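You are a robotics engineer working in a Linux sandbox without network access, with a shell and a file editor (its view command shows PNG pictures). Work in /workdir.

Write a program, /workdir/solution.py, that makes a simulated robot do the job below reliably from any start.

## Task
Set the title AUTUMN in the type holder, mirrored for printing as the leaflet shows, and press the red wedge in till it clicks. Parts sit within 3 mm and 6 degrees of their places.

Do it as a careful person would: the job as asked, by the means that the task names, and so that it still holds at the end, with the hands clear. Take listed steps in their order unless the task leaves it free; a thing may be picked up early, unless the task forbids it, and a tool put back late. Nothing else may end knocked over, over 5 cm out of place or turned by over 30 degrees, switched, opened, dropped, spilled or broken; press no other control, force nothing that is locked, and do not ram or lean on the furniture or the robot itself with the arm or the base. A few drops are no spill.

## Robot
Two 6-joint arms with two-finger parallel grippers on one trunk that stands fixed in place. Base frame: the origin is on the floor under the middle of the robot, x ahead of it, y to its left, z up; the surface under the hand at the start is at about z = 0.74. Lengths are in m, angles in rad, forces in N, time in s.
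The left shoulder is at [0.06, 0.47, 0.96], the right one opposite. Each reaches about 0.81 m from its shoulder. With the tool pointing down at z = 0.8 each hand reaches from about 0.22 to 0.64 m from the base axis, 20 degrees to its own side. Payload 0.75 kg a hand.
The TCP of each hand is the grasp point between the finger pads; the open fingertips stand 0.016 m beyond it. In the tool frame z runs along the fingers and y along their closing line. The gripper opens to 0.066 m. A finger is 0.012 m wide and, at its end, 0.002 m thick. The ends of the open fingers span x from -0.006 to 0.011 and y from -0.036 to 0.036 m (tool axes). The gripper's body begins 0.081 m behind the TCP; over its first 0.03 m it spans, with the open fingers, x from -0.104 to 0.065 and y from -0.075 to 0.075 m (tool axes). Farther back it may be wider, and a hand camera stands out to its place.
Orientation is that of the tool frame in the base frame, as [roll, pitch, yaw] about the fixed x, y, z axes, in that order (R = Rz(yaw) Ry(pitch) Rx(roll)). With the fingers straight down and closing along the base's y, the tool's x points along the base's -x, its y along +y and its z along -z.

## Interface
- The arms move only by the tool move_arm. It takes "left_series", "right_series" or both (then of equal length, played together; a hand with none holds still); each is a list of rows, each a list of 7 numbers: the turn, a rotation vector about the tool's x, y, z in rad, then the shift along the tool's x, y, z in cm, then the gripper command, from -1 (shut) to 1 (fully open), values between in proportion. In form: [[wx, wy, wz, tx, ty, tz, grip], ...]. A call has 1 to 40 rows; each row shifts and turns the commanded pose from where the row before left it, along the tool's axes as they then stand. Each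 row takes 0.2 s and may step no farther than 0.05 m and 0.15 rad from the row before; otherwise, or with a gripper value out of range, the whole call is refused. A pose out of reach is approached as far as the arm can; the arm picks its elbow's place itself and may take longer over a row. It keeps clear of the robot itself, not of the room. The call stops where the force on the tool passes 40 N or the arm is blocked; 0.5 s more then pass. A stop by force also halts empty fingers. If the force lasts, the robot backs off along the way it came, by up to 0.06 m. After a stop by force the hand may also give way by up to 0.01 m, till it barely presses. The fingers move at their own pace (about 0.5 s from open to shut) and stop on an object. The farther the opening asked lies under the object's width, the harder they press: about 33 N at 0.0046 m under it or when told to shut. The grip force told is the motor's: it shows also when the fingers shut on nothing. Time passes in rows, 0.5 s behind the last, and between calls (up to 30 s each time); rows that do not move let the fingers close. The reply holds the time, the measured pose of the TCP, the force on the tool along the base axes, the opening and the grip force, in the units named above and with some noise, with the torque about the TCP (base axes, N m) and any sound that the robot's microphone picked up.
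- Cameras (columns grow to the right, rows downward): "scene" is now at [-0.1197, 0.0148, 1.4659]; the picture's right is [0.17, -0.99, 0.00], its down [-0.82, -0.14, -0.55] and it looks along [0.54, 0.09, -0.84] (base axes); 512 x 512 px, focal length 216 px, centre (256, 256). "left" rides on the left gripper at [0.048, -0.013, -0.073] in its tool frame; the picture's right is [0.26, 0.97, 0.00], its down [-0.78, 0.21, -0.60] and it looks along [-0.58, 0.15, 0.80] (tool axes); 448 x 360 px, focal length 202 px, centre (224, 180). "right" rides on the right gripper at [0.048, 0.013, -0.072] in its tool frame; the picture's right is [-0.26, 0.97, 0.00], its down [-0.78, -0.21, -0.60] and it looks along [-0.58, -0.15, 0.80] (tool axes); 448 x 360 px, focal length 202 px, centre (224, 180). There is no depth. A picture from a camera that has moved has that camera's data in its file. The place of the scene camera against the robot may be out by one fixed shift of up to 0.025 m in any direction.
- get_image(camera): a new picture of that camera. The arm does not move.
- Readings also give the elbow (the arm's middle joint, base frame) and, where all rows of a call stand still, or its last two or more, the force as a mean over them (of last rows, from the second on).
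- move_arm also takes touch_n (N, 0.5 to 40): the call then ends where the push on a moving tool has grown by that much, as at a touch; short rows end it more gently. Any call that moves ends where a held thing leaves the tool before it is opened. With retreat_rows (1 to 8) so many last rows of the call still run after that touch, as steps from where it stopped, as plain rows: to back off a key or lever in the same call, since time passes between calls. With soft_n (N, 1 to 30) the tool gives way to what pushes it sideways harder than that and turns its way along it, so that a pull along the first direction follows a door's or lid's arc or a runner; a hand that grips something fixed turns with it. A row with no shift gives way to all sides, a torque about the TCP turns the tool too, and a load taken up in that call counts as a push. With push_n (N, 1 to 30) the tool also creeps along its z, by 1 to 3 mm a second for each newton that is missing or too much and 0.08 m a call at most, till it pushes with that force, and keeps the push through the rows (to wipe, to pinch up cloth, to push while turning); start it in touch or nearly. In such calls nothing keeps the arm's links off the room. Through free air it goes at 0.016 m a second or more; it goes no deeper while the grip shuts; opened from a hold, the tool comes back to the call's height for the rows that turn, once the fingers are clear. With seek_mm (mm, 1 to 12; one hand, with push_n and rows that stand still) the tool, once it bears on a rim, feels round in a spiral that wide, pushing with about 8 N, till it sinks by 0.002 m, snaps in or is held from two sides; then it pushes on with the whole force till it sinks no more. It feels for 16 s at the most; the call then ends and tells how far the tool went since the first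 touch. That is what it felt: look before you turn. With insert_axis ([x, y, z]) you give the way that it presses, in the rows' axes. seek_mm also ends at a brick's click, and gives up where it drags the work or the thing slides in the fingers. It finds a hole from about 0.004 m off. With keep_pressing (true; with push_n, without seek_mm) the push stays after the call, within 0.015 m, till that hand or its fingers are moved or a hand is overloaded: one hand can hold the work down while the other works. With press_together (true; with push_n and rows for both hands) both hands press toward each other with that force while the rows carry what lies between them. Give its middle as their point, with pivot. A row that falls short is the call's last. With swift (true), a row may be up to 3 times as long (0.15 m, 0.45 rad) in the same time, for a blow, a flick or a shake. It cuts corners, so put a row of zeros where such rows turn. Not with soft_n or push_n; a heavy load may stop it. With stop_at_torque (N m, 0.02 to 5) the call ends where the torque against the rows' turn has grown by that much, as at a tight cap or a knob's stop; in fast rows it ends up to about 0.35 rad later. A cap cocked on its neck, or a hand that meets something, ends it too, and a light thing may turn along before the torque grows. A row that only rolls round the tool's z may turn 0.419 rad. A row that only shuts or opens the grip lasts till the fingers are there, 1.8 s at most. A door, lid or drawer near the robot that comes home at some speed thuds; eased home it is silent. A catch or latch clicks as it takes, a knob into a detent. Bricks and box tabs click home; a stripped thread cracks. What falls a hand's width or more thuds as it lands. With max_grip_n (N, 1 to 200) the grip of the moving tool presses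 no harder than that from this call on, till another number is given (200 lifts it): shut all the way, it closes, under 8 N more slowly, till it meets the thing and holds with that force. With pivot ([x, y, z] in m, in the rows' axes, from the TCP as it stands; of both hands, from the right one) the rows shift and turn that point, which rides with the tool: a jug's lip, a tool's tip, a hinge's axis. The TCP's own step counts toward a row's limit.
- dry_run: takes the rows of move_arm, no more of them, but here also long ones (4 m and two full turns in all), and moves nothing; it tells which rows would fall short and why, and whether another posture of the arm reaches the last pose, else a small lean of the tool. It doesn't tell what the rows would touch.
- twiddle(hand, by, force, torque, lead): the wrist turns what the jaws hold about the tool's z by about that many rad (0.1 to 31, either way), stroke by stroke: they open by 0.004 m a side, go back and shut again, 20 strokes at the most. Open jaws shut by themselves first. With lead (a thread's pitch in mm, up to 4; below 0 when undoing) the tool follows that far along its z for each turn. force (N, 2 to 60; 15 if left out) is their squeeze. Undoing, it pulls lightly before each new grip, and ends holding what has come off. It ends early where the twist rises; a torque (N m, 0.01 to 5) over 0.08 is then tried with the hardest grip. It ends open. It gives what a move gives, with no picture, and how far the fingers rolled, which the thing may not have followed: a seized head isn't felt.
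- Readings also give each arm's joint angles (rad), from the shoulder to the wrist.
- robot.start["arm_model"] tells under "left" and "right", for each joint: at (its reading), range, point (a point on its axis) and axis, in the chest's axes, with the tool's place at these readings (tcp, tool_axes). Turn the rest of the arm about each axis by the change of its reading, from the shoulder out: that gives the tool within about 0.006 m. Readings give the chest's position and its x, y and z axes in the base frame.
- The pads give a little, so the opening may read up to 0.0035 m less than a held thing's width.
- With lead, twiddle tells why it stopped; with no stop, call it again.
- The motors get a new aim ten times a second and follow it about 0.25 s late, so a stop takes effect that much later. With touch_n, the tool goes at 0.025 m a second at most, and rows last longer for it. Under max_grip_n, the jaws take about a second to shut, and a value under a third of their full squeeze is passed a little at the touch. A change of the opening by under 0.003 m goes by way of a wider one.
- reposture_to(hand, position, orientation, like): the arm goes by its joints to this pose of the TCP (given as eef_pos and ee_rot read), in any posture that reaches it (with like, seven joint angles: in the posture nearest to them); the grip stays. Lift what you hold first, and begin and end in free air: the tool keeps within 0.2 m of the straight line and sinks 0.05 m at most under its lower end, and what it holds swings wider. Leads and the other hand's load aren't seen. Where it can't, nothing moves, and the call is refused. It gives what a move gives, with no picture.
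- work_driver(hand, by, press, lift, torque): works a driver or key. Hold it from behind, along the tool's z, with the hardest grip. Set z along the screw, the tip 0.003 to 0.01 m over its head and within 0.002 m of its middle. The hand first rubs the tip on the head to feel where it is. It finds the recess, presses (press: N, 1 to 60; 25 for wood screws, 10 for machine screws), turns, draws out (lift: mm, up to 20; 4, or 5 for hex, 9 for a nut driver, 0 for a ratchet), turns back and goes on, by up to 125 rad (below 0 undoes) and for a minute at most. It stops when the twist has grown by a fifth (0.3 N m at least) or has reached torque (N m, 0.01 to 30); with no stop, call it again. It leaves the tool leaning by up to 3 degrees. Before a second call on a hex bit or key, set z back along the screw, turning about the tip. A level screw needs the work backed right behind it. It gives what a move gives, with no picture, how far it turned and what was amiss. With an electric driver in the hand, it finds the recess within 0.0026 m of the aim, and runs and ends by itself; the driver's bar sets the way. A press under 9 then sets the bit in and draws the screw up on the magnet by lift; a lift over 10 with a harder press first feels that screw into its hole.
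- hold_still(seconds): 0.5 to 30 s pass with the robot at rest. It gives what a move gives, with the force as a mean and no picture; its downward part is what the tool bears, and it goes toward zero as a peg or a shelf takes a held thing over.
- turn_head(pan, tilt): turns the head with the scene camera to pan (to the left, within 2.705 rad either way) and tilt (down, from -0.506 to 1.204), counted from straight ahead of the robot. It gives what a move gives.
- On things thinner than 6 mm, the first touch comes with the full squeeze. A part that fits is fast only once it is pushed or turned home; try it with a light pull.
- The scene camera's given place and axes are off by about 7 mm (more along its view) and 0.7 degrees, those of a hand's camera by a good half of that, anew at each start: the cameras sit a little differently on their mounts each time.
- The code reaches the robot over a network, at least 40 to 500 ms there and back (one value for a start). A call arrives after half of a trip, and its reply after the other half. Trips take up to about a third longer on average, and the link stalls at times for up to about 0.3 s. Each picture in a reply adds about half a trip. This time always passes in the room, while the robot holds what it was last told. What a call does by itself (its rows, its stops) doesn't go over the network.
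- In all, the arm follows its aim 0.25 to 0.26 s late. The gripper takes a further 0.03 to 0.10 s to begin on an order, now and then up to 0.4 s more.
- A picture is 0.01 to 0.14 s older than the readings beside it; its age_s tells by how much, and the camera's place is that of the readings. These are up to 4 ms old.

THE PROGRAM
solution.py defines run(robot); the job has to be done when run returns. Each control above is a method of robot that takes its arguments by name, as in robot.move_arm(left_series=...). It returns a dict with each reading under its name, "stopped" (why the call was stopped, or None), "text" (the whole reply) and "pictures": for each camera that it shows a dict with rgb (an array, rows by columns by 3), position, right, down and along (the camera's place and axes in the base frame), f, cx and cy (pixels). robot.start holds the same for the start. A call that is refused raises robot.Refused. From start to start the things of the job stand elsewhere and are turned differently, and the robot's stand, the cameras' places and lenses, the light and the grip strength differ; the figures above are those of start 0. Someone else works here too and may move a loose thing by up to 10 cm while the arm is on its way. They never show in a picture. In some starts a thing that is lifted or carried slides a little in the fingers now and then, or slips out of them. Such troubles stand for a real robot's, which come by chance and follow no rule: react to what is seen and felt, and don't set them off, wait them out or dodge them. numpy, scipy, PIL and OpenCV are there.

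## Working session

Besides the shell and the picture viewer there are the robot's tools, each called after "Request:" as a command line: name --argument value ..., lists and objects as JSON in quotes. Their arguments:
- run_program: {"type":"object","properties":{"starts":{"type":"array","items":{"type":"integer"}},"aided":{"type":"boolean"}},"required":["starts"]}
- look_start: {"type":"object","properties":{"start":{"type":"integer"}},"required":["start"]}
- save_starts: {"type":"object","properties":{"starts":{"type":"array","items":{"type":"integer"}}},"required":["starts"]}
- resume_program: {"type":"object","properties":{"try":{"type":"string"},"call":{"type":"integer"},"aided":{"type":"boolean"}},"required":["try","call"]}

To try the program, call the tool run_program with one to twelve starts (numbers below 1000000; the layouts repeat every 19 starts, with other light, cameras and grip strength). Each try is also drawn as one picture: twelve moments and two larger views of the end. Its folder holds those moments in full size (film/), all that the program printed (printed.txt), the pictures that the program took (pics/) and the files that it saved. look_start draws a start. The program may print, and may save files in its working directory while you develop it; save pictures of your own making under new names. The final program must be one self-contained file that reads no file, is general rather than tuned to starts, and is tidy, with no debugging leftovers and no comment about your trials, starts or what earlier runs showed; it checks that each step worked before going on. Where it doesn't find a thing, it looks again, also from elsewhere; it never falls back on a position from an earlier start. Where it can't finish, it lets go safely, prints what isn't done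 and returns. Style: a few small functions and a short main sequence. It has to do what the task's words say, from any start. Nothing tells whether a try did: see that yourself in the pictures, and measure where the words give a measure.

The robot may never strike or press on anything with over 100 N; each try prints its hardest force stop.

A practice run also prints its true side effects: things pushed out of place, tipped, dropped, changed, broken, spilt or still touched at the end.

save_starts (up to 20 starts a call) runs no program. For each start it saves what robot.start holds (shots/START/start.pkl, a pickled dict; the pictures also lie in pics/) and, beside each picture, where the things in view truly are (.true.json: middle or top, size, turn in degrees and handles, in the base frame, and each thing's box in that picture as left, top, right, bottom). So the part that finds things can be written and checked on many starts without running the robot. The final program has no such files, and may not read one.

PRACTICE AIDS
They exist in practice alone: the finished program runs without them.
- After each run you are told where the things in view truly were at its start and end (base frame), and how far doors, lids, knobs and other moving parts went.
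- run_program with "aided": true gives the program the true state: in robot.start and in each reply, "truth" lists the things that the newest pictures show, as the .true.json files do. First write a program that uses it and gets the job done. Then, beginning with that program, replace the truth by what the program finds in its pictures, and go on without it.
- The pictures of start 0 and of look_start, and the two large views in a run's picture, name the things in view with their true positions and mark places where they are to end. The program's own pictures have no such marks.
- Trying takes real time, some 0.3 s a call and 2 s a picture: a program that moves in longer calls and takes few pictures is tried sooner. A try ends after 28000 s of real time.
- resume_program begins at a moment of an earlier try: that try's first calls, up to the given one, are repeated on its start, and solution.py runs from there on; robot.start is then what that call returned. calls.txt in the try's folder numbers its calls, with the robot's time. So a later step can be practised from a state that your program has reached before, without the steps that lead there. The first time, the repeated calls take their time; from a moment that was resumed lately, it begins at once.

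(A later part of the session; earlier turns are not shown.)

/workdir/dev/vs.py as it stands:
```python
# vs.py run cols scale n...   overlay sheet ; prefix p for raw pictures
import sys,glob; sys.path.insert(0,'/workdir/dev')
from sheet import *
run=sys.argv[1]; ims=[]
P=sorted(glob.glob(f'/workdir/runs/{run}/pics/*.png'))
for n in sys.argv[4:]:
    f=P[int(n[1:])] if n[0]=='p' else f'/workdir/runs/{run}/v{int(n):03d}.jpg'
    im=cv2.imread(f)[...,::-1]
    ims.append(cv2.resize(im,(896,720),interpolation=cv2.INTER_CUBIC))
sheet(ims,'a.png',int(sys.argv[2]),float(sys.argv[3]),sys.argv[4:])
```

```bash
cd /workdir; python dev/vs.py 017_start1 2 1.0 59 60 62 66; grep -v "follow ask" runs/017_start1/trace.txt | cut -c1-250 | awk '/look 67/{f=1} f' | head -70
```

```text
  look 67 call 282 r 0.5s A+0.81/53 N-0.52/48 wedge+1.00/26 W+1.00/28 T+0.75/52 U+0.85/54 U+0.98/41 M-0.57/75 holder+0.79/131 jump [-0.6 0.1 0.6 0.1 -0.1 -0.0] | held in holder [-76.1 -0.4 25.1 1.0 2.4 0.1] in hand [1.6 0.3 -2.8 -0.2 2.9 0.3]
    settle 6 FAIL from [0.1 0.1 -0.2 1.0 2.4 0.1] to [0.3 0.0 -0.0 1.3 2.4 0.2] F [-8.1, -14.2, 4.8]
    settle 3 FAIL from [0.3 0.0 6.0 1.3 2.4 0.2] to [1.7 -0.6 4.2 -0.2 0.5 -0.1] F [-12.0, -19.5, 24.9]
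  look 68 call 292 r 0.5s A+0.80/50 N-0.52/48 wedge+0.96/26 W+1.00/22 T+0.77/53 U+0.88/52 U+0.82/50 M+0.64/67 holder+0.69/133 jump [0.2 0.3 0.4 0.0 -0.0 0.0] | held in holder [-74.6 -0.8 23.0 -0.2 0.5 -0.1] in hand [1.6 0.3 -2.8 -0.2 3.0 0.3]
    settle 6 FAIL from [1.6 -2.0 -4.3 -0.2 0.5 -0.1] to [0.4 1.2 -0.4 0.1 1.3 0.3] F [9.2, 3.3, -3.3]
  look 69 call 299 r 0.5s A+0.82/55 N-0.53/45 wedge+1.00/26 W+0.91/34 T+0.74/54 U+0.84/55 U+0.84/62 M+0.81/70 holder+0.76/150 jump [-0.1 -0.4 0.1 0.0 0.0 -0.0] | held in holder [-75.5 1.6 26.9 0.1 1.3 0.3] in hand [1.7 0.3 -2.8 -0.2 3.0 0.4]
    settle 6 FAIL from [0.7 0.4 1.6 0.1 1.3 0.3] to [0.9 0.5 0.9 -0.7 1.5 -0.0] F [5.3, 0.4, -3.2]
    settle 3 FAIL from [0.9 0.5 6.9 -0.7 1.5 -0.0] to [1.3 -1.7 4.3 -1.1 1.4 0.0] F [-12.1, -17.0, 19.4]
  look 70 call 309 r 0.5s A+0.75/56 N+0.61/46 wedge+1.00/26 W-1.00/19 T+0.69/54 U+0.81/54 U+0.85/60 M+0.85/61 holder+0.68/116 jump [0.1 0.4 0.1 -0.0 -0.0 -0.0] | held in holder [-75.1 0.4 23.5 -1.2 1.4 -0.0] in hand [1.7 0.3 -2.8 -0.2 3.1 0.4]
    settle 6 FAIL from [1.1 1.4 -3.8 -1.2 1.4 -0.0] to [0.3 1.0 -1.7 1.5 2.8 0.2] F [-10.1, -11.9, 2.6]
  look 71 call 316 r 0.5s A+0.83/58 N-0.56/48 wedge+0.96/26 W+0.97/30 T+0.68/53 U+0.81/54 U+0.80/56 M-0.56/68 holder+0.75/134 jump [0.2 -0.3 0.2 0.1 0.0 -0.0] | held in holder [-75.9 -0.5 25.4 1.4 2.9 0.2] in hand [1.7 0.3 -2.8 -0.2 3.2 0.4]
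    settle 6 FAIL from [0.3 0.5 0.1 1.4 2.9 0.2] to [0.7 -0.1 -0.1 1.2 3.0 0.0] F [-5.0, -6.9, 3.9]
    settle 3 FAIL from [0.7 -0.1 5.9 1.2 3.0 0.0] to [2.0 -1.1 4.4 -0.6 1.4 0.1] F [-10.7, -12.2, 24.8]
  look 72 call 326 r 0.6s A+0.78/49 N-0.53/47 wedge+0.92/26 W-1.00/19 T+0.71/52 U+0.83/54 U+0.98/41 M+0.64/64 holder+0.73/114 jump [0.2 0.3 0.2 0.0 -0.1 -0.0] | held in holder [-74.4 -1.4 23.4 -0.6 1.5 0.1] in hand [1.7 0.3 -2.8 -0.3 3.3 0.3]
  SETBACK in set_wedge : the wedge doesn't go between the rails
the wedge doesn't go between the rails
> recover call 326 
> survey call 327  
  look 73 call 329 r 0.7s A+0.90/50 wedge+0.77/26 W+0.96/81 V+0.97/62 T-0.76/17 U+0.76/33 holder-0.99/85 jump [0.3 -0.4 -0.8 -0.1 0.1 -0.2]
  look 74 call 331 r 0.5s A+0.87/54 N-0.25/67 wedge+0.92/26 V+0.97/37 T+0.88/50 U+0.83/53 U-0.39/46 M-0.41/70 holder-0.85/186 jump [0.1 -0.0 -0.5 -0.1 -0.1 -0.3]
  look 75 call 333 r 0.3s N-0.27/44 wedge+0.81/26 M-0.14/14 holder-0.85/48 jump [0.0 0.0 -0.3 -0.0 -0.1 -0.2]
  look 76 call 336 l 0.1s V+0.94/62 U-0.44/9 M-0.48/27 holder-0.85/46 jump [-0.1 0.4 -0.4 -0.1 0.0 0.0]
  look 77 call 338 l 0.2s A+0.84/56 N-0.36/56 V+1.00/23 T+0.96/50 U+0.94/54 U-0.42/50 M+0.60/68 holder-0.80/181 jump [-0.1 0.1 -0.2 -0.1 0.1 0.1]
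  look 78 call 340 l 0.0s holder-0.73/11 jump [-0.0 -0.3 0.0 0.0 0.0 0.1]
> set_wedge call 340  wedge 
  look 79 call 343 r 0.3s A+0.80/51 N-0.45/33 wedge+0.92/26 W+0.89/62 T+0.75/48 U+0.87/52 U-0.41/56 M-0.32/63 holder+0.74/108 jump [0.9 0.4 -0.1 0.2 -0.1 -0.0] | held in holder [-85.7 -0.2 39.4 0.7 1.8 -0.1] in hand [2.0 0.2 -2.5 -0.2 4.4 0.2]
    settle 1  from [-9.5 -0.2 -1.6 0.7 1.8 -0.1] to [0.1 0.8 -1.8 0.2 0.1 0.2] F [0.0, 0.2, 2.5]
    settle 2  from [0.1 0.8 11.9 0.2 0.1 0.2] to [-1.2 0.4 -1.6 0.3 0.8 -0.3] F [-3.8, -3.6, 1.8]
  look 80 call 347 r 0.3s A+0.80/44 N-0.40/42 wedge+0.96/26 W+0.97/31 T+0.61/54 U+0.88/48 U-0.36/55 M-0.33/72 holder+0.73/139 jump [-0.2 0.1 0.2 0.2 -0.1 -0.1] | held in holder [-77.2 0.6 25.8 0.0 0.5 -0.3] in hand [2.0 0.2 -2.7 -0.2 4.3 0.2]
    settle 6 FAIL from [-1.0 0.6 0.5 0.0 0.5 -0.3] to [0.5 0.3 -1.3 0.1 0.2 -0.3] F [-4.7, -4.3, 1.5]
    settle 1  from [0.5 0.3 4.7 0.1 0.2 -0.3] to [1.5 -0.3 0.4 -0.1 0.0 0.1] F [-3.7, -1.1, 2.0]
  look 81 call 355 r 0.5s A+0.74/39 N-0.29/49 wedge+0.96/25 W-1.00/18 T+0.67/54 U+0.81/43 U-0.43/53 M-0.46/65 holder+0.72/130 jump [1.5 0.1 -0.1 0.1 -0.2 0.0] | held in holder [-77.6 -0.0 19.5 -0.2 -0.3 0.0] in hand [1.9 0.2 -2.8 -0.2 4.1 0.3]
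    settle 1 FAIL from [-1.4 -0.0 3.0 -0.2 -0.3 0.0] to [-1.4 0.1 -0.8 -0.1 -0.2 -0.0] F [-6.6, -6.0, 2.9]
    settle 1 FAIL from [-1.4 0.1 3.0 -0.1 -0.2 -0.0] to [2.0 -0.7 3.1 -0.3 -0.9 -0.1] F [-2.0, -2.1, 5.1]
    settle 1 FAIL from [2.0 -0.7 3.0 -0.3 -0.9 -0.1] to [2.1 -0.7 2.9 -0.4 -0.9 -0.2] F [-5.3, -5.0, 7.9]
    settle 1 FAIL from [2.1 -0.7 3.0 -0.4 -0.9 -0.2] to [2.1 -0.8 2.9 -0.3 -0.7 -0.3] F [-4.9, -3.7, 10.3]
    settle 1 FAIL from [2.1 -0.8 3.0 -0.3 -0.7 -0.3] to [2.1 -0.8 3.0 -0.5 -0.4 -0.1] F [-3.6, -3.7, 13.3]
    settle 1 FAIL from [2.1 -0.8 3.0 -0.5 -0.4 -0.1] to [1.9 -0.8 2.9 -0.4 -0.2 -0.4] F [-3.0, -2.1, 13.5]
    settle 1 FAIL from [1.9 -0.8 3.0 -0.4 -0.2 -0.4] to [2.0 -0.8 3.0 -0.4 0.1 -0.1] F [-5.2, -4.0, 17.4]
    settle 1 FAIL from [2.0 -0.8 3.0 -0.4 0.1 -0.1] to [2.2 -1.1 3.0 -0.7 -0.2 0.0] F [0.4, 0.3, 23.0]
    settle 1 FAIL from [2.2 -1.1 3.0 -0.7 -0.2 0.0] to [2.1 -1.0 3.0 -0.8 -0.3 -0.0] F [-2.4, -1.0, 24.5]
    settle 1 FAIL from [2.1 -1.0 3.0 -0.8 -0.3 -0.0] to [2.1 -1.0 3.1 -0.8 -0.3 -0.0] F [-2.1, 0.7, 24.9]
    settle 1 FAIL from [2.1 -1.0 3.0 -0.8 -0.3 -0.0] to [2.0 -1.0 3.0 -0.7 -0.1 -0.3] F [-2.7, -0.8, 26.1]
    settle 1 FAIL from [2.0 -1.0 3.0 -0.7 -0.1 -0.3] to [2.0 -1.0 2.9 -0.5 -0.0 -0.2] F [-5.8, -2.7, 27.4]
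    settle 1 FAIL from [2.0 -1.0 3.0 -0.5 -0.0 -0.2] to [1.9 -1.0 3.0 -0.5 0.1 -0.2] F [-5.7, -1.0, 27.8]
    settle 1 FAIL from [1.9 -1.0 3.0 -0.5 0.1 -0.2] to [2.0 -1.0 3.0 -0.3 0.2 -0.1] F [-7.4, -2.9, 30.8]
  look 82 call 373 r 0.3s A+0.81/58 N-0.30/69 wedge-1.00/9 W+0.94/70 T+0.71/56 U+0.89/54 U-0.35/52 M-0.31/65 holder+0.69/201 jump [-0.4 -0.1 -0.1 0.0 -0.0 0.0]
   A [0.409 0.033 0.755] yaw 89.4 clar 1400 in holder [71.0 0.1 14.8 -0.1 0.5 -0.1]
   N [ 0.408 -0.091  0.755] yaw 89.1 clar 1400 in holder [-53.6 -0.4 15.3 0.4 -2.0 -0.4]
   wedge [ 0.408 -0.112  0.755] yaw 89.5 clar 1400 in holder [-73.9 0.0 15.0 0.0 0.0 0.0]
   W [ 0.274 -0.069  0.74 ] yaw -85.7 clar 1008 
   V [ 0.329 -0.007  0.74 ] yaw -94.8 clar 1400 
   T [ 0.408 -0.014  0.756] yaw 90.0 clar 1400 in holder [23.9 0.2 15.7 1.1 -0.3 0.5]
   U [0.409 0.009 0.755] yaw 89.8 clar 1400 in holder [46.9 -0.2 14.6 0.5 -0.2 0.3]
   U [ 0.408 -0.036  0.756] yaw 90.1 clar 1400 in holder [1.5 -0.0 15.4 1.3 0.0 0.5]
   M [ 0.409 -0.062  0.755] yaw 89.7 clar 1400 in holder [-24.3 -0.5 15.3 0.3 -0.3 0.2]
   holder [ 0.408 -0.038  0.74 ] yaw 89.5 clar 0 
  left joints [-0.8  0.5 -0.6  2.9  0.5  1.8] base [-1.1 1.4 6.0 -0.0 0.1 0.0] tool [1.7 0.5 0.0 0.1 0.1 -0.0] mount [-1.4 1.7 -0.2 0.2 -0.3 0.0]
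  right joints [ 0.  -0.1  0.2  0.1 -0.9 -1.3] base [-5.3 -0.8 4.2 0.1 0.2 -0.0] tool [1.9 0.2 -0.4 0.0 -0.1 0.0] mount [-0.0 -1.2 -4.2 -0.1 -0.0 0.2]
latched False row AUTUMNw done: calls 374 looks 83 real 653s
```

View /workdir/pics/a.png

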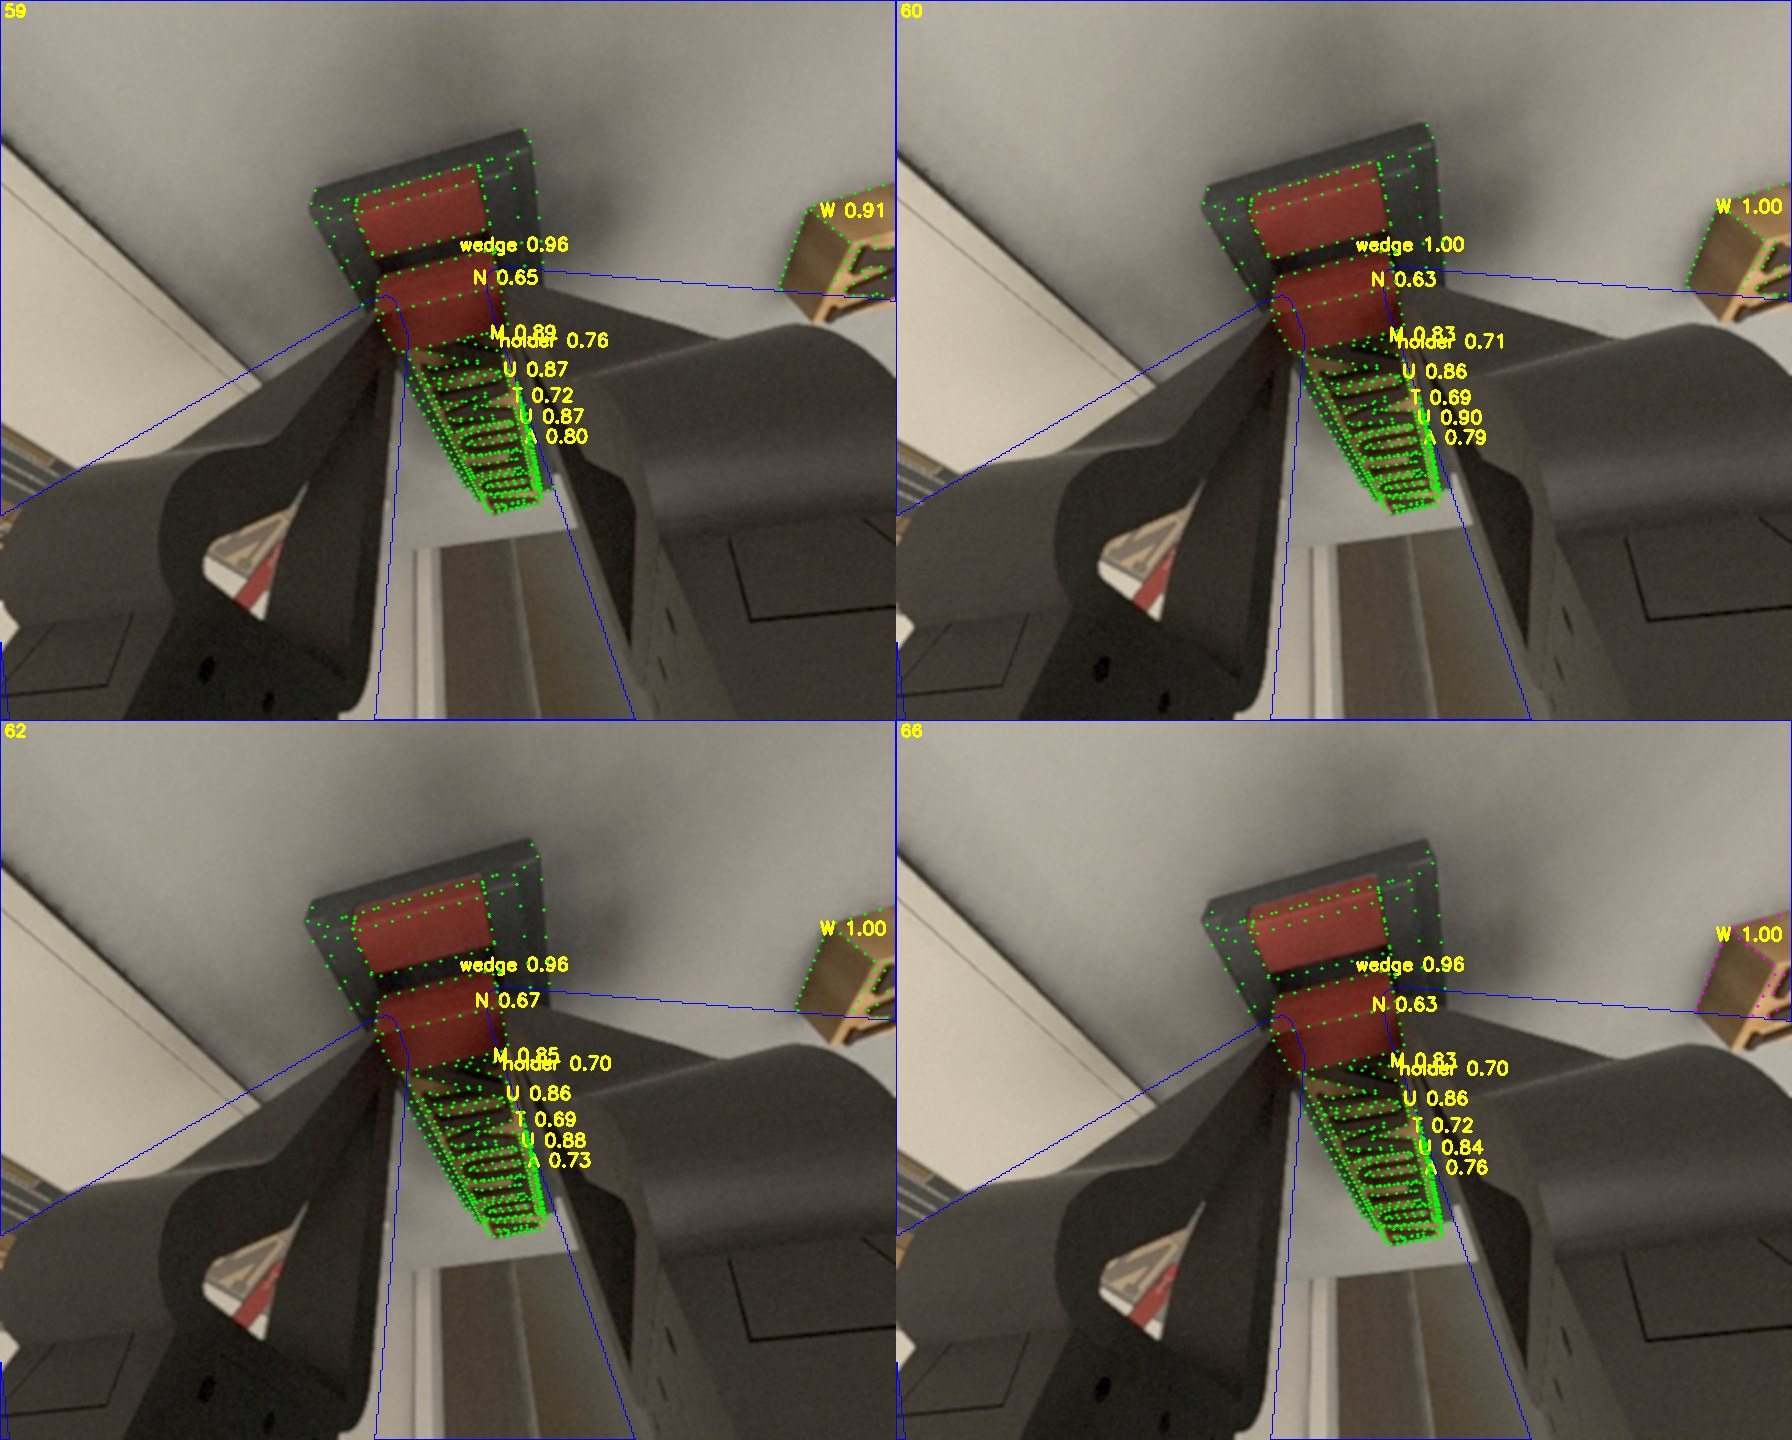

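```bash
cd /workdir; grep -v "follow ask\|settle" runs/017_start5/trace.txt | cut -c1-200 | awk '/> pick.* T/{f=1} f' | head -40; echo; grep -v "follow ask\|settle" runs/017_start2/trace.txt | cut -c1-200 | head -70
```

```text
> pick call 99  T right lean -10 open 46
  look 22 call 103 r 0.6s U-0.46/54 A-0.47/57 wedge-0.09/11 M-0.07/14 T+1.00/72 holder+0.84/205 jump [-6.3 -1.3 3.9 0.7 0.8 0.2]
  SETBACK in pick : the T isn't where it was
the T isn't where it was
> recover call 103 
> survey call 104  
  look 23 call 106 r 0.4s U+0.96/51 N-1.00/18 A+0.89/56 wedge+1.00/33 M+0.95/88 T+0.84/61 U-1.00/13 W+0.99/76 holder+0.84/128 jump [0.1 1.1 -0.3 -0.2 0.1 -0.1]
  look 24 call 108 r 0.4s U+0.96/52 N+0.98/86 V-1.00/6 A+0.89/56 wedge+1.00/33 M+0.97/91 T+0.86/66 U+0.93/76 W+0.93/82 holder+0.86/125 jump [0.5 0.4 -0.7 0.0 -0.1 -0.1]
  look 25 call 110 r 0.6s U+0.95/58 V+0.94/49 A+0.91/57 wedge+1.00/35 M+0.97/98 T+0.97/72 U+1.00/76 holder+0.94/210 jump [1.0 -1.0 -0.1 0.5 0.1 -0.0]
  look 26 call 113 l 0.7s U+0.83/54 N+0.94/54 V+0.87/61 A-0.88/17 holder+0.97/149 jump [0.2 0.2 -0.8 0.1 0.1 -0.1]
  look 27 call 115 l 0.6s U+0.82/51 N+0.92/74 V+0.83/54 A+0.86/29 W+0.95/91 holder+0.94/143 jump [0.6 0.5 -1.2 -0.1 0.1 0.1]
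  look 28 call 117 l 0.1s U+0.88/58 V+0.85/62 A+0.84/55 wedge+0.84/25 M+0.84/98 T+0.93/72 holder+0.96/187 jump [0.6 0.6 -1.7 0.1 -0.1 -0.0]
> plan call 117   
> pick call 117  T right lean 0 open 46
  look 29 call 120 r 0.6s U-0.57/54 V-0.80/10 A-0.55/53 wedge-0.00/6 M-0.30/33 T+1.00/72 holder+0.82/236 jump [-1.1 0.2 1.8 0.3 0.2 0.1]
  SETBACK in pick : the T isn't where it was
the T isn't where it was
> recover call 120 
> survey call 121  
  look 30 call 123 r 1.0s U+0.94/54 N+0.96/70 V+0.95/62 A+0.88/52 wedge+1.00/35 M+0.91/34 T+0.88/64 W+0.97/89 holder+0.93/217 jump [1.0 -0.0 -0.3 -0.3 0.2 0.1]
  look 31 call 125 r 0.3s U+0.93/55 N+1.00/32 V+0.94/62 A+0.89/57 M+0.97/98 T-1.00/7 U+0.93/76 W+0.99/91 holder+0.97/176 jump [2.0 -0.7 -0.6 0.1 0.2 0.3]
  look 32 call 127 r 0.6s U+0.95/55 N+1.00/40 V+0.94/62 A+0.91/57 wedge+1.00/35 M+0.99/98 T+0.99/72 U+0.99/76 W+1.00/64 holder+0.94/145 jump [1.6 -1.7 -0.2 0.3 0.0 -0.1]
  look 33 call 130 l 1.2s U+0.81/54 N+0.96/82 V+0.92/62 A+0.76/49 wedge+0.91/23 T+0.90/68 W+0.94/81 holder+0.97/187 jump [1.1 -0.0 -0.8 0.2 -0.0 0.2]
  look 34 call 132 l 0.4s U+0.81/52 N+0.89/75 V+0.85/62 A+0.75/52 wedge+1.00/24 T+0.89/64 W+0.97/60 holder+0.89/116 jump [1.3 0.0 -1.0 -0.1 0.0 0.1]
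  look 35 call 134 l 0.2s U+0.87/55 N+1.00/22 V+0.90/62 A+0.80/54 wedge-1.00/6 M+0.87/98 T+0.88/43 U+1.00/27 W+0.99/87 holder+0.94/186 jump [1.1 0.5 -1.1 -0.1 0.0 0.2]
> plan call 134   
> pick call 134  T right lean 0 open 46
  look 36 call 137 r 0.6s U-0.58/55 A-0.79/58 wedge-0.00/5 M-0.23/39 T+1.00/72 holder+0.82/240 jump [-0.9 0.1 1.1 0.3 0.2 0.1]
  SETBACK in pick : the T isn't where it was
the T isn't where it was
> recover call 137 
> survey call 138  
  look 37 call 140 r 0.5s N+0.98/86 wedge+1.00/35 M+0.96/98 T+0.96/68 U+0.94/72 W+0.96/54 holder+0.85/48 jump [-0.1 0.0 -0.9 -0.2 -0.2 0.1]
  look 38 call 142 r 0.1s N+0.97/77 V+0.92/62 A-0.80/5 wedge+1.00/35 M+0.96/98 T+0.97/72 U+1.00/25 W+0.99/93 holder+0.90/41 jump [0.2 -1.1 -0.9 0.2 0.0 0.1]
  look 39 call 144 r 0.3s U+1.00/55 A+0.96/57 wedge+1.00/35 M+0.98/98 T+1.00/72 U+1.00/76 holder+0.92/144 jump [-0.4 -1.0 -0.2 0.1 -0.1 -0.2]
  look 40 call 147 l 1.2s N+0.91/75 W+0.96/93 holder+0.92/78 jump [0.3 0.4 -0.4 -0.0 0.4 0.2]
  look 41 call 149 l 0.2s N+0.99/82 V+0.92/62 M+0.88/66 T-1.00/18 W+1.00/93 holder+0.95/95 jump [0.3 0.8 -0.8 -0.1 0.1 0.1]
  look 42 call 151 l 0.2s U+0.98/66 V+1.00/28 A+0.82/55 wedge+1.00/25 T-1.00/13 holder+0.96/188 jump [0.2 0.8 -0.4 -0.2 -0.0 0.2]
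> plan call 151   
> pick call 151  T right lean 0 open 46

> survey call 0  
  look 0 call 3 l 2.8s W+0.99/93 U+0.91/64 wedge+0.94/33 jump [6.7 -3.5 -13.0 0.9 3.9 -1.1]
  look 1 call 5 l 1.0s W+0.96/93 U+0.95/64 wedge+0.97/33 N+0.98/86 V+0.87/53 jump [2.6 -2.6 -10.7 1.9 2.7 -1.0]
  look 2 call 7 l 1.0s U+0.99/76 wedge+1.00/33 V+0.94/48 A+0.92/77 holder+0.85/217 jump [1.6 1.1 -7.4 0.5 3.1 -1.6]
  look 3 call 10 r 1.5s W+0.99/86 N+0.94/81 V+1.00/30 U+1.00/64 jump [1.4 -3.5 -9.1 0.3 0.8 4.2]
  look 4 call 12 r 1.0s W+0.97/93 U-1.00/13 N+0.99/74 V+0.94/62 A+1.00/31 U+1.00/64 M+0.98/92 jump [0.9 -5.1 -8.0 -0.2 0.4 3.9]
  look 5 call 14 r 0.5s N+0.98/62 A-1.00/10 M+0.97/98 holder+0.97/222 jump [-2.0 -4.7 -6.9 -0.2 0.3 4.2]
> plan call 14   
> pick call 14  A left lean 0 open 46
  look 6 call 17 l 0.2s W+0.78/93 wedge-0.54/35 N+0.85/78 V+0.90/62 U+0.80/71 M-0.83/18 holder-0.59/29 jump [9.1 -1.0 2.2 -0.5 0.2 -0.0]
  SETBACK in pick : the A isn't where it was
the A isn't where it was
> recover call 17 
> survey call 18  
  look 7 call 20 l 0.5s W-1.00/16 U+0.82/62 wedge+0.93/29 V+0.90/52 U+0.95/76 M-1.00/13 holder+0.95/123 jump [-0.3 -0.2 -0.5 0.2 0.3 0.0]
  look 8 call 22 l 0.2s W+0.95/91 U+0.94/64 wedge+0.97/33 N+0.97/73 V+0.83/54 U+0.96/76 M+0.87/47 holder+0.95/140 jump [0.4 -0.8 -0.9 0.1 -0.1 -0.1]
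  look 9 call 24 l 0.3s U+1.00/76 wedge+0.91/35 N+0.95/37 V+0.87/62 holder+0.88/238 jump [0.2 -0.8 -1.2 -0.3 -0.2 -0.1]
  look 10 call 27 r 1.0s W-0.94/18 N+0.93/74 U+1.00/64 M+0.93/91 holder+0.93/167 jump [-0.2 -0.2 -1.3 0.2 0.1 0.2]
  look 11 call 29 r 1.2s W+0.95/81 U+0.97/34 N+0.97/74 V-1.00/20 U+1.00/64 M+0.97/93 holder+0.94/191 jump [0.2 -0.7 -0.9 0.1 0.0 0.2]
  look 12 call 31 r 0.8s U+0.92/39 wedge+1.00/25 N+1.00/82 V+0.94/62 M+0.99/98 M+0.66/83 holder+0.98/220 jump [-0.0 -1.1 -0.9 -0.0 -0.1 0.2]
> search call 31  A
> look_at call 31    
  look 13 call 33 r 0.7s M+0.99/87 jump [-6.1 3.1 2.5 -0.9 -0.3 -0.5]
> look_at call 33    
  look 14 call 36 l 1.4s U+0.93/76 wedge+0.97/33 V-1.00/7 A+0.86/77 jump [-5.6 -1.1 1.4 0.3 -0.5 0.1]
> plan call 36   
> pick call 36  A left lean -20 open 41
  look 15 call 38 l 0.1s A+0.82/77 holder+0.70/37 jump [0.0 -0.3 1.2 0.1 -0.0 0.3]
  look 16 call 44 l 0.1s wedge-1.00/10 A+0.79/77 jump [0.1 0.2 1.3 0.2 -0.1 -0.0]
> put_down call 47  A [0.335 0.035 0.74 ]
  look 17 call 49 l 0.3s W-1.00/7 U+0.93/76 wedge+0.92/24 U+0.89/28 A+0.87/77 holder+0.85/84 jump [1.3 -1.3 0.5 0.0 -0.1 -0.0]
> plan call 55   
> pick call 55  A right lean -10 open 46
  look 18 call 58 r 0.3s W+0.98/93 U+0.91/76 wedge+1.00/25 A+0.92/77 holder+0.86/22 jump [-1.5 2.9 0.9 -0.3 -0.7 -0.2]
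  look 19 call 64 r 0.1s W+0.95/93 U+0.95/76 wedge+1.00/21 A+0.86/77 jump [-0.1 0.5 1.0 0.0 -0.1 -0.1]
> set_block call 69  A 
  look 20 call 71 r 0.1s W+1.00/28 N-0.91/11 A+0.78/77 holder+0.86/170 jump [0.3 -1.4 2.5 0.7 0.3 0.1] | held in holder [67.5 3.8 48.5 0.4 -1.0 -1.2] in hand [-0.6 0.0 -2.6 -0.0 0.8 0.2]
  look 21 call 75 r 0.3s W-1.00/9 N-1.00/8 A+0.86/77 holder+0.90/201 jump [0.2 -0.2 0.5 -0.0 -0.0 0.1] | held in holder [65.9 0.1 28.7 -0.3 -0.5 0.1] in hand [-0.6 0.0 -3.1 -0.1 0.6 0.2]
  look 22 call 82 r 0.1s A+0.70/77 holder+0.82/199 jump [-0.1 -0.0 0.2 -0.0 0.0 0.0] | held in holder [66.9 0.2 19.2 -0.6 -0.5 0.1] in hand [-0.5 0.0 -3.3 -0.2 0.5 0.2]
  look 23 call 88 r 0.3s W+1.00/21 wedge-1.00/9 N+0.93/28 A+0.91/65 holder+0.84/258 jump [0.3 -0.7 0.3 0.2 -0.1 -0.0]
> plan call 88   
> pick call 88  U right lean 20 open 46
  look 24 call 91 r 0.3s W+0.99/93 N+0.98/82 U+1.00/64 M+0.98/98 jump [1.3 0.0 1.0 -0.0 -0.1 -0.1]
  look 25 call 95 r 0.6s W+0.90/81 N+1.00/38 U+1.00/70 M+1.00/22 jump [0.5 -0.5 0.6 -0.2 -0.1 -0.0]
> set_block call 96  U 
  look 26 call 99 r 0.8s W+0.96/85 V+0.98/61 U+0.80/64 A+0.80/46 holder+0.93/96 jump [1.5 1.9 1.9 -0.2 -0.1 0.5] | held in holder [40.7 -4.1 40.1 -1.1 -2.2 -0.1] in hand [-0.4 -0.0 -0.5 -0.1 -1.8 0.1]
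  look 27 call 105 r 0.3s W+1.00/36 V+1.00/30 U+0.91/64 A+0.82/55 holder+0.92/99 jump [0.4 0.1 0.9 -0.0 -0.1 0.2] | held in holder [42.0 0.5 26.5 -0.4 0.0 -0.1] in hand [-0.2 -0.1 -0.6 -0.1 -1.6 0.1]
  look 28 call 114 r 0.3s W+1.00/26 V+1.00/24 U+0.94/64 A+0.78/64 holder+0.91/101 jump [-0.0 -0.1 0.4 0.1 -0.1 -0.0] | held in holder [40.8 2.2 22.8 0.3 0.3 0.2] in hand [-0.2 -0.1 -0.7 -0.1 -1.9 0.0]
  look 29 call 118 r 0.3s W+1.00/45 V+0.97/36 U+0.84/64 A+0.73/55 holder+0.87/101 jump [0.3 0.3 0.2 -0.0 -0.0 0.0] | held in holder [41.7 -0.6 27.3 -1.1 -1.1 0.2] in hand [-0.2 -0.1 -0.8 -0.2 -2.0 0.0
  look 30 call 124 r 0.3s W+1.00/22 V-1.00/16 U+0.92/64 A+0.80/60 holder+0.91/95 jump [0.1 0.0 0.4 -0.0 -0.1 0.0] | held in holder [41.4 0.2 16.3 -0.3 -0.6 -0.2] in hand [-0.3 -0.1 -0.8 -0.2 -2.2 0.0]
  look 31 call 132 r 0.8s W+0.99/85 V+0.98/48 U+0.91/58 A+0.84/57 holder+0.91/118 jump [0.0 0.7 -0.0 0.1 -0.1 0.1]
> search call 132  T
> look_at call 132    
  look 32 call 134 r 0.0s  jump [0.0 -0.0 0.0 0.0 0.0 0.0]
> look_at call 134    
  look 33 call 136 r 0.4s N+0.99/74 M+0.94/98 A-0.75/4 holder+0.87/61 jump [0.0 -0.2 0.9 0.4 -0.1 -0.0]
> survey call 136  
  look 34 call 138 r 1.3s W+0.90/29 N+0.84/74 U+0.82/49 M+0.85/85 A+0.71/52 holder+0.97/143 jump [0.4 -0.0 -0.5 0.1 -0.0 0.0]
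  look 35 call 140 r 0.6s W+0.95/81 U+0.96/24 N+0.91/74 V-1.00/15 U+0.88/52 M+0.93/91 A+0.80/59 holder+0.95/165 jump [0.5 -0.1 -1.0 -0.0 0.1 -0.0]
  look 36 call 142 r 0.8s U+0.90/42 wedge+1.00/25 N+1.00/84 V+0.95/62 U+0.87/54 M+0.99/98 A+0.77/62 holder+1.00/189 jump [0.4 -0.5 -1.3 -0.1 0.1 -0.0]
  look 37 call 145 l 0.5s U+0.83/66 wedge+0.91/33 V+0.87/60 holder+0.95/111 jump [-0.2 -0.1 -0.4 -0.1 0.2 -0.0]
  look 38 call 147 l 0.1s W+0.92/90 U+0.92/64 wedge+0.97/33 N+0.96/73 V+0.81/53 M+0.85/46 holder+0.92/140 jump [-0.1 -0.2 -0.7 -0.0 0.1 0.0]
  look 39 call 149 l 0.2s U+0.99/76 wedge+0.94/35 N+1.00/34 V+0.87/62 U+0.84/50 A+0.72/54 holder+0.91/206 jump [0.2 -0.2 -0.9 -0.2 0.1 -0.0]
> look_at call 149    
  look 40 call 152 r 0.3s W+1.00/26 N+0.99/86 U-1.00/14 M+1.00/98 A-0.94/17 holder+0.81/78 jump [1.5 0.3 0.3 -0.0 0.1 -0.1]
> look_at call 152    
  look 41 call 154 r 0.4s W+1.00/25 N+1.00/86 V+0.90/31 U-1.00/6 M-1.00/20 holder+0.99/78 jump [-0.2 -0.8 -0.2 0.1 -0.5 -0.1]
> survey call 154  
  look 42 call 156 r 1.4s W+0.95/91 N+0.88/86 V+0.87/62 U+0.80/50 A+0.70/56 holder+0.96/196 jump [0.7 0.3 -0.8 -0.1 -0.0 -0.0]
  look 43 call 158 r 0.8s W+0.96/90 N+0.95/85 V+0.87/55 M+0.98/98 holder+0.99/140 jump [0.6 0.3 -0.9 -0.1 0.1 0.1]
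```

```bash
cd /workdir; python dev/vs.py 017_start5 3 0.7 22 25 29 ; cp pics/a.png pics/b.png; python dev/vs.py 017_start2 3 0.7 3 4 5 6 12 13 33 36 44
```

```text
(no output)
```

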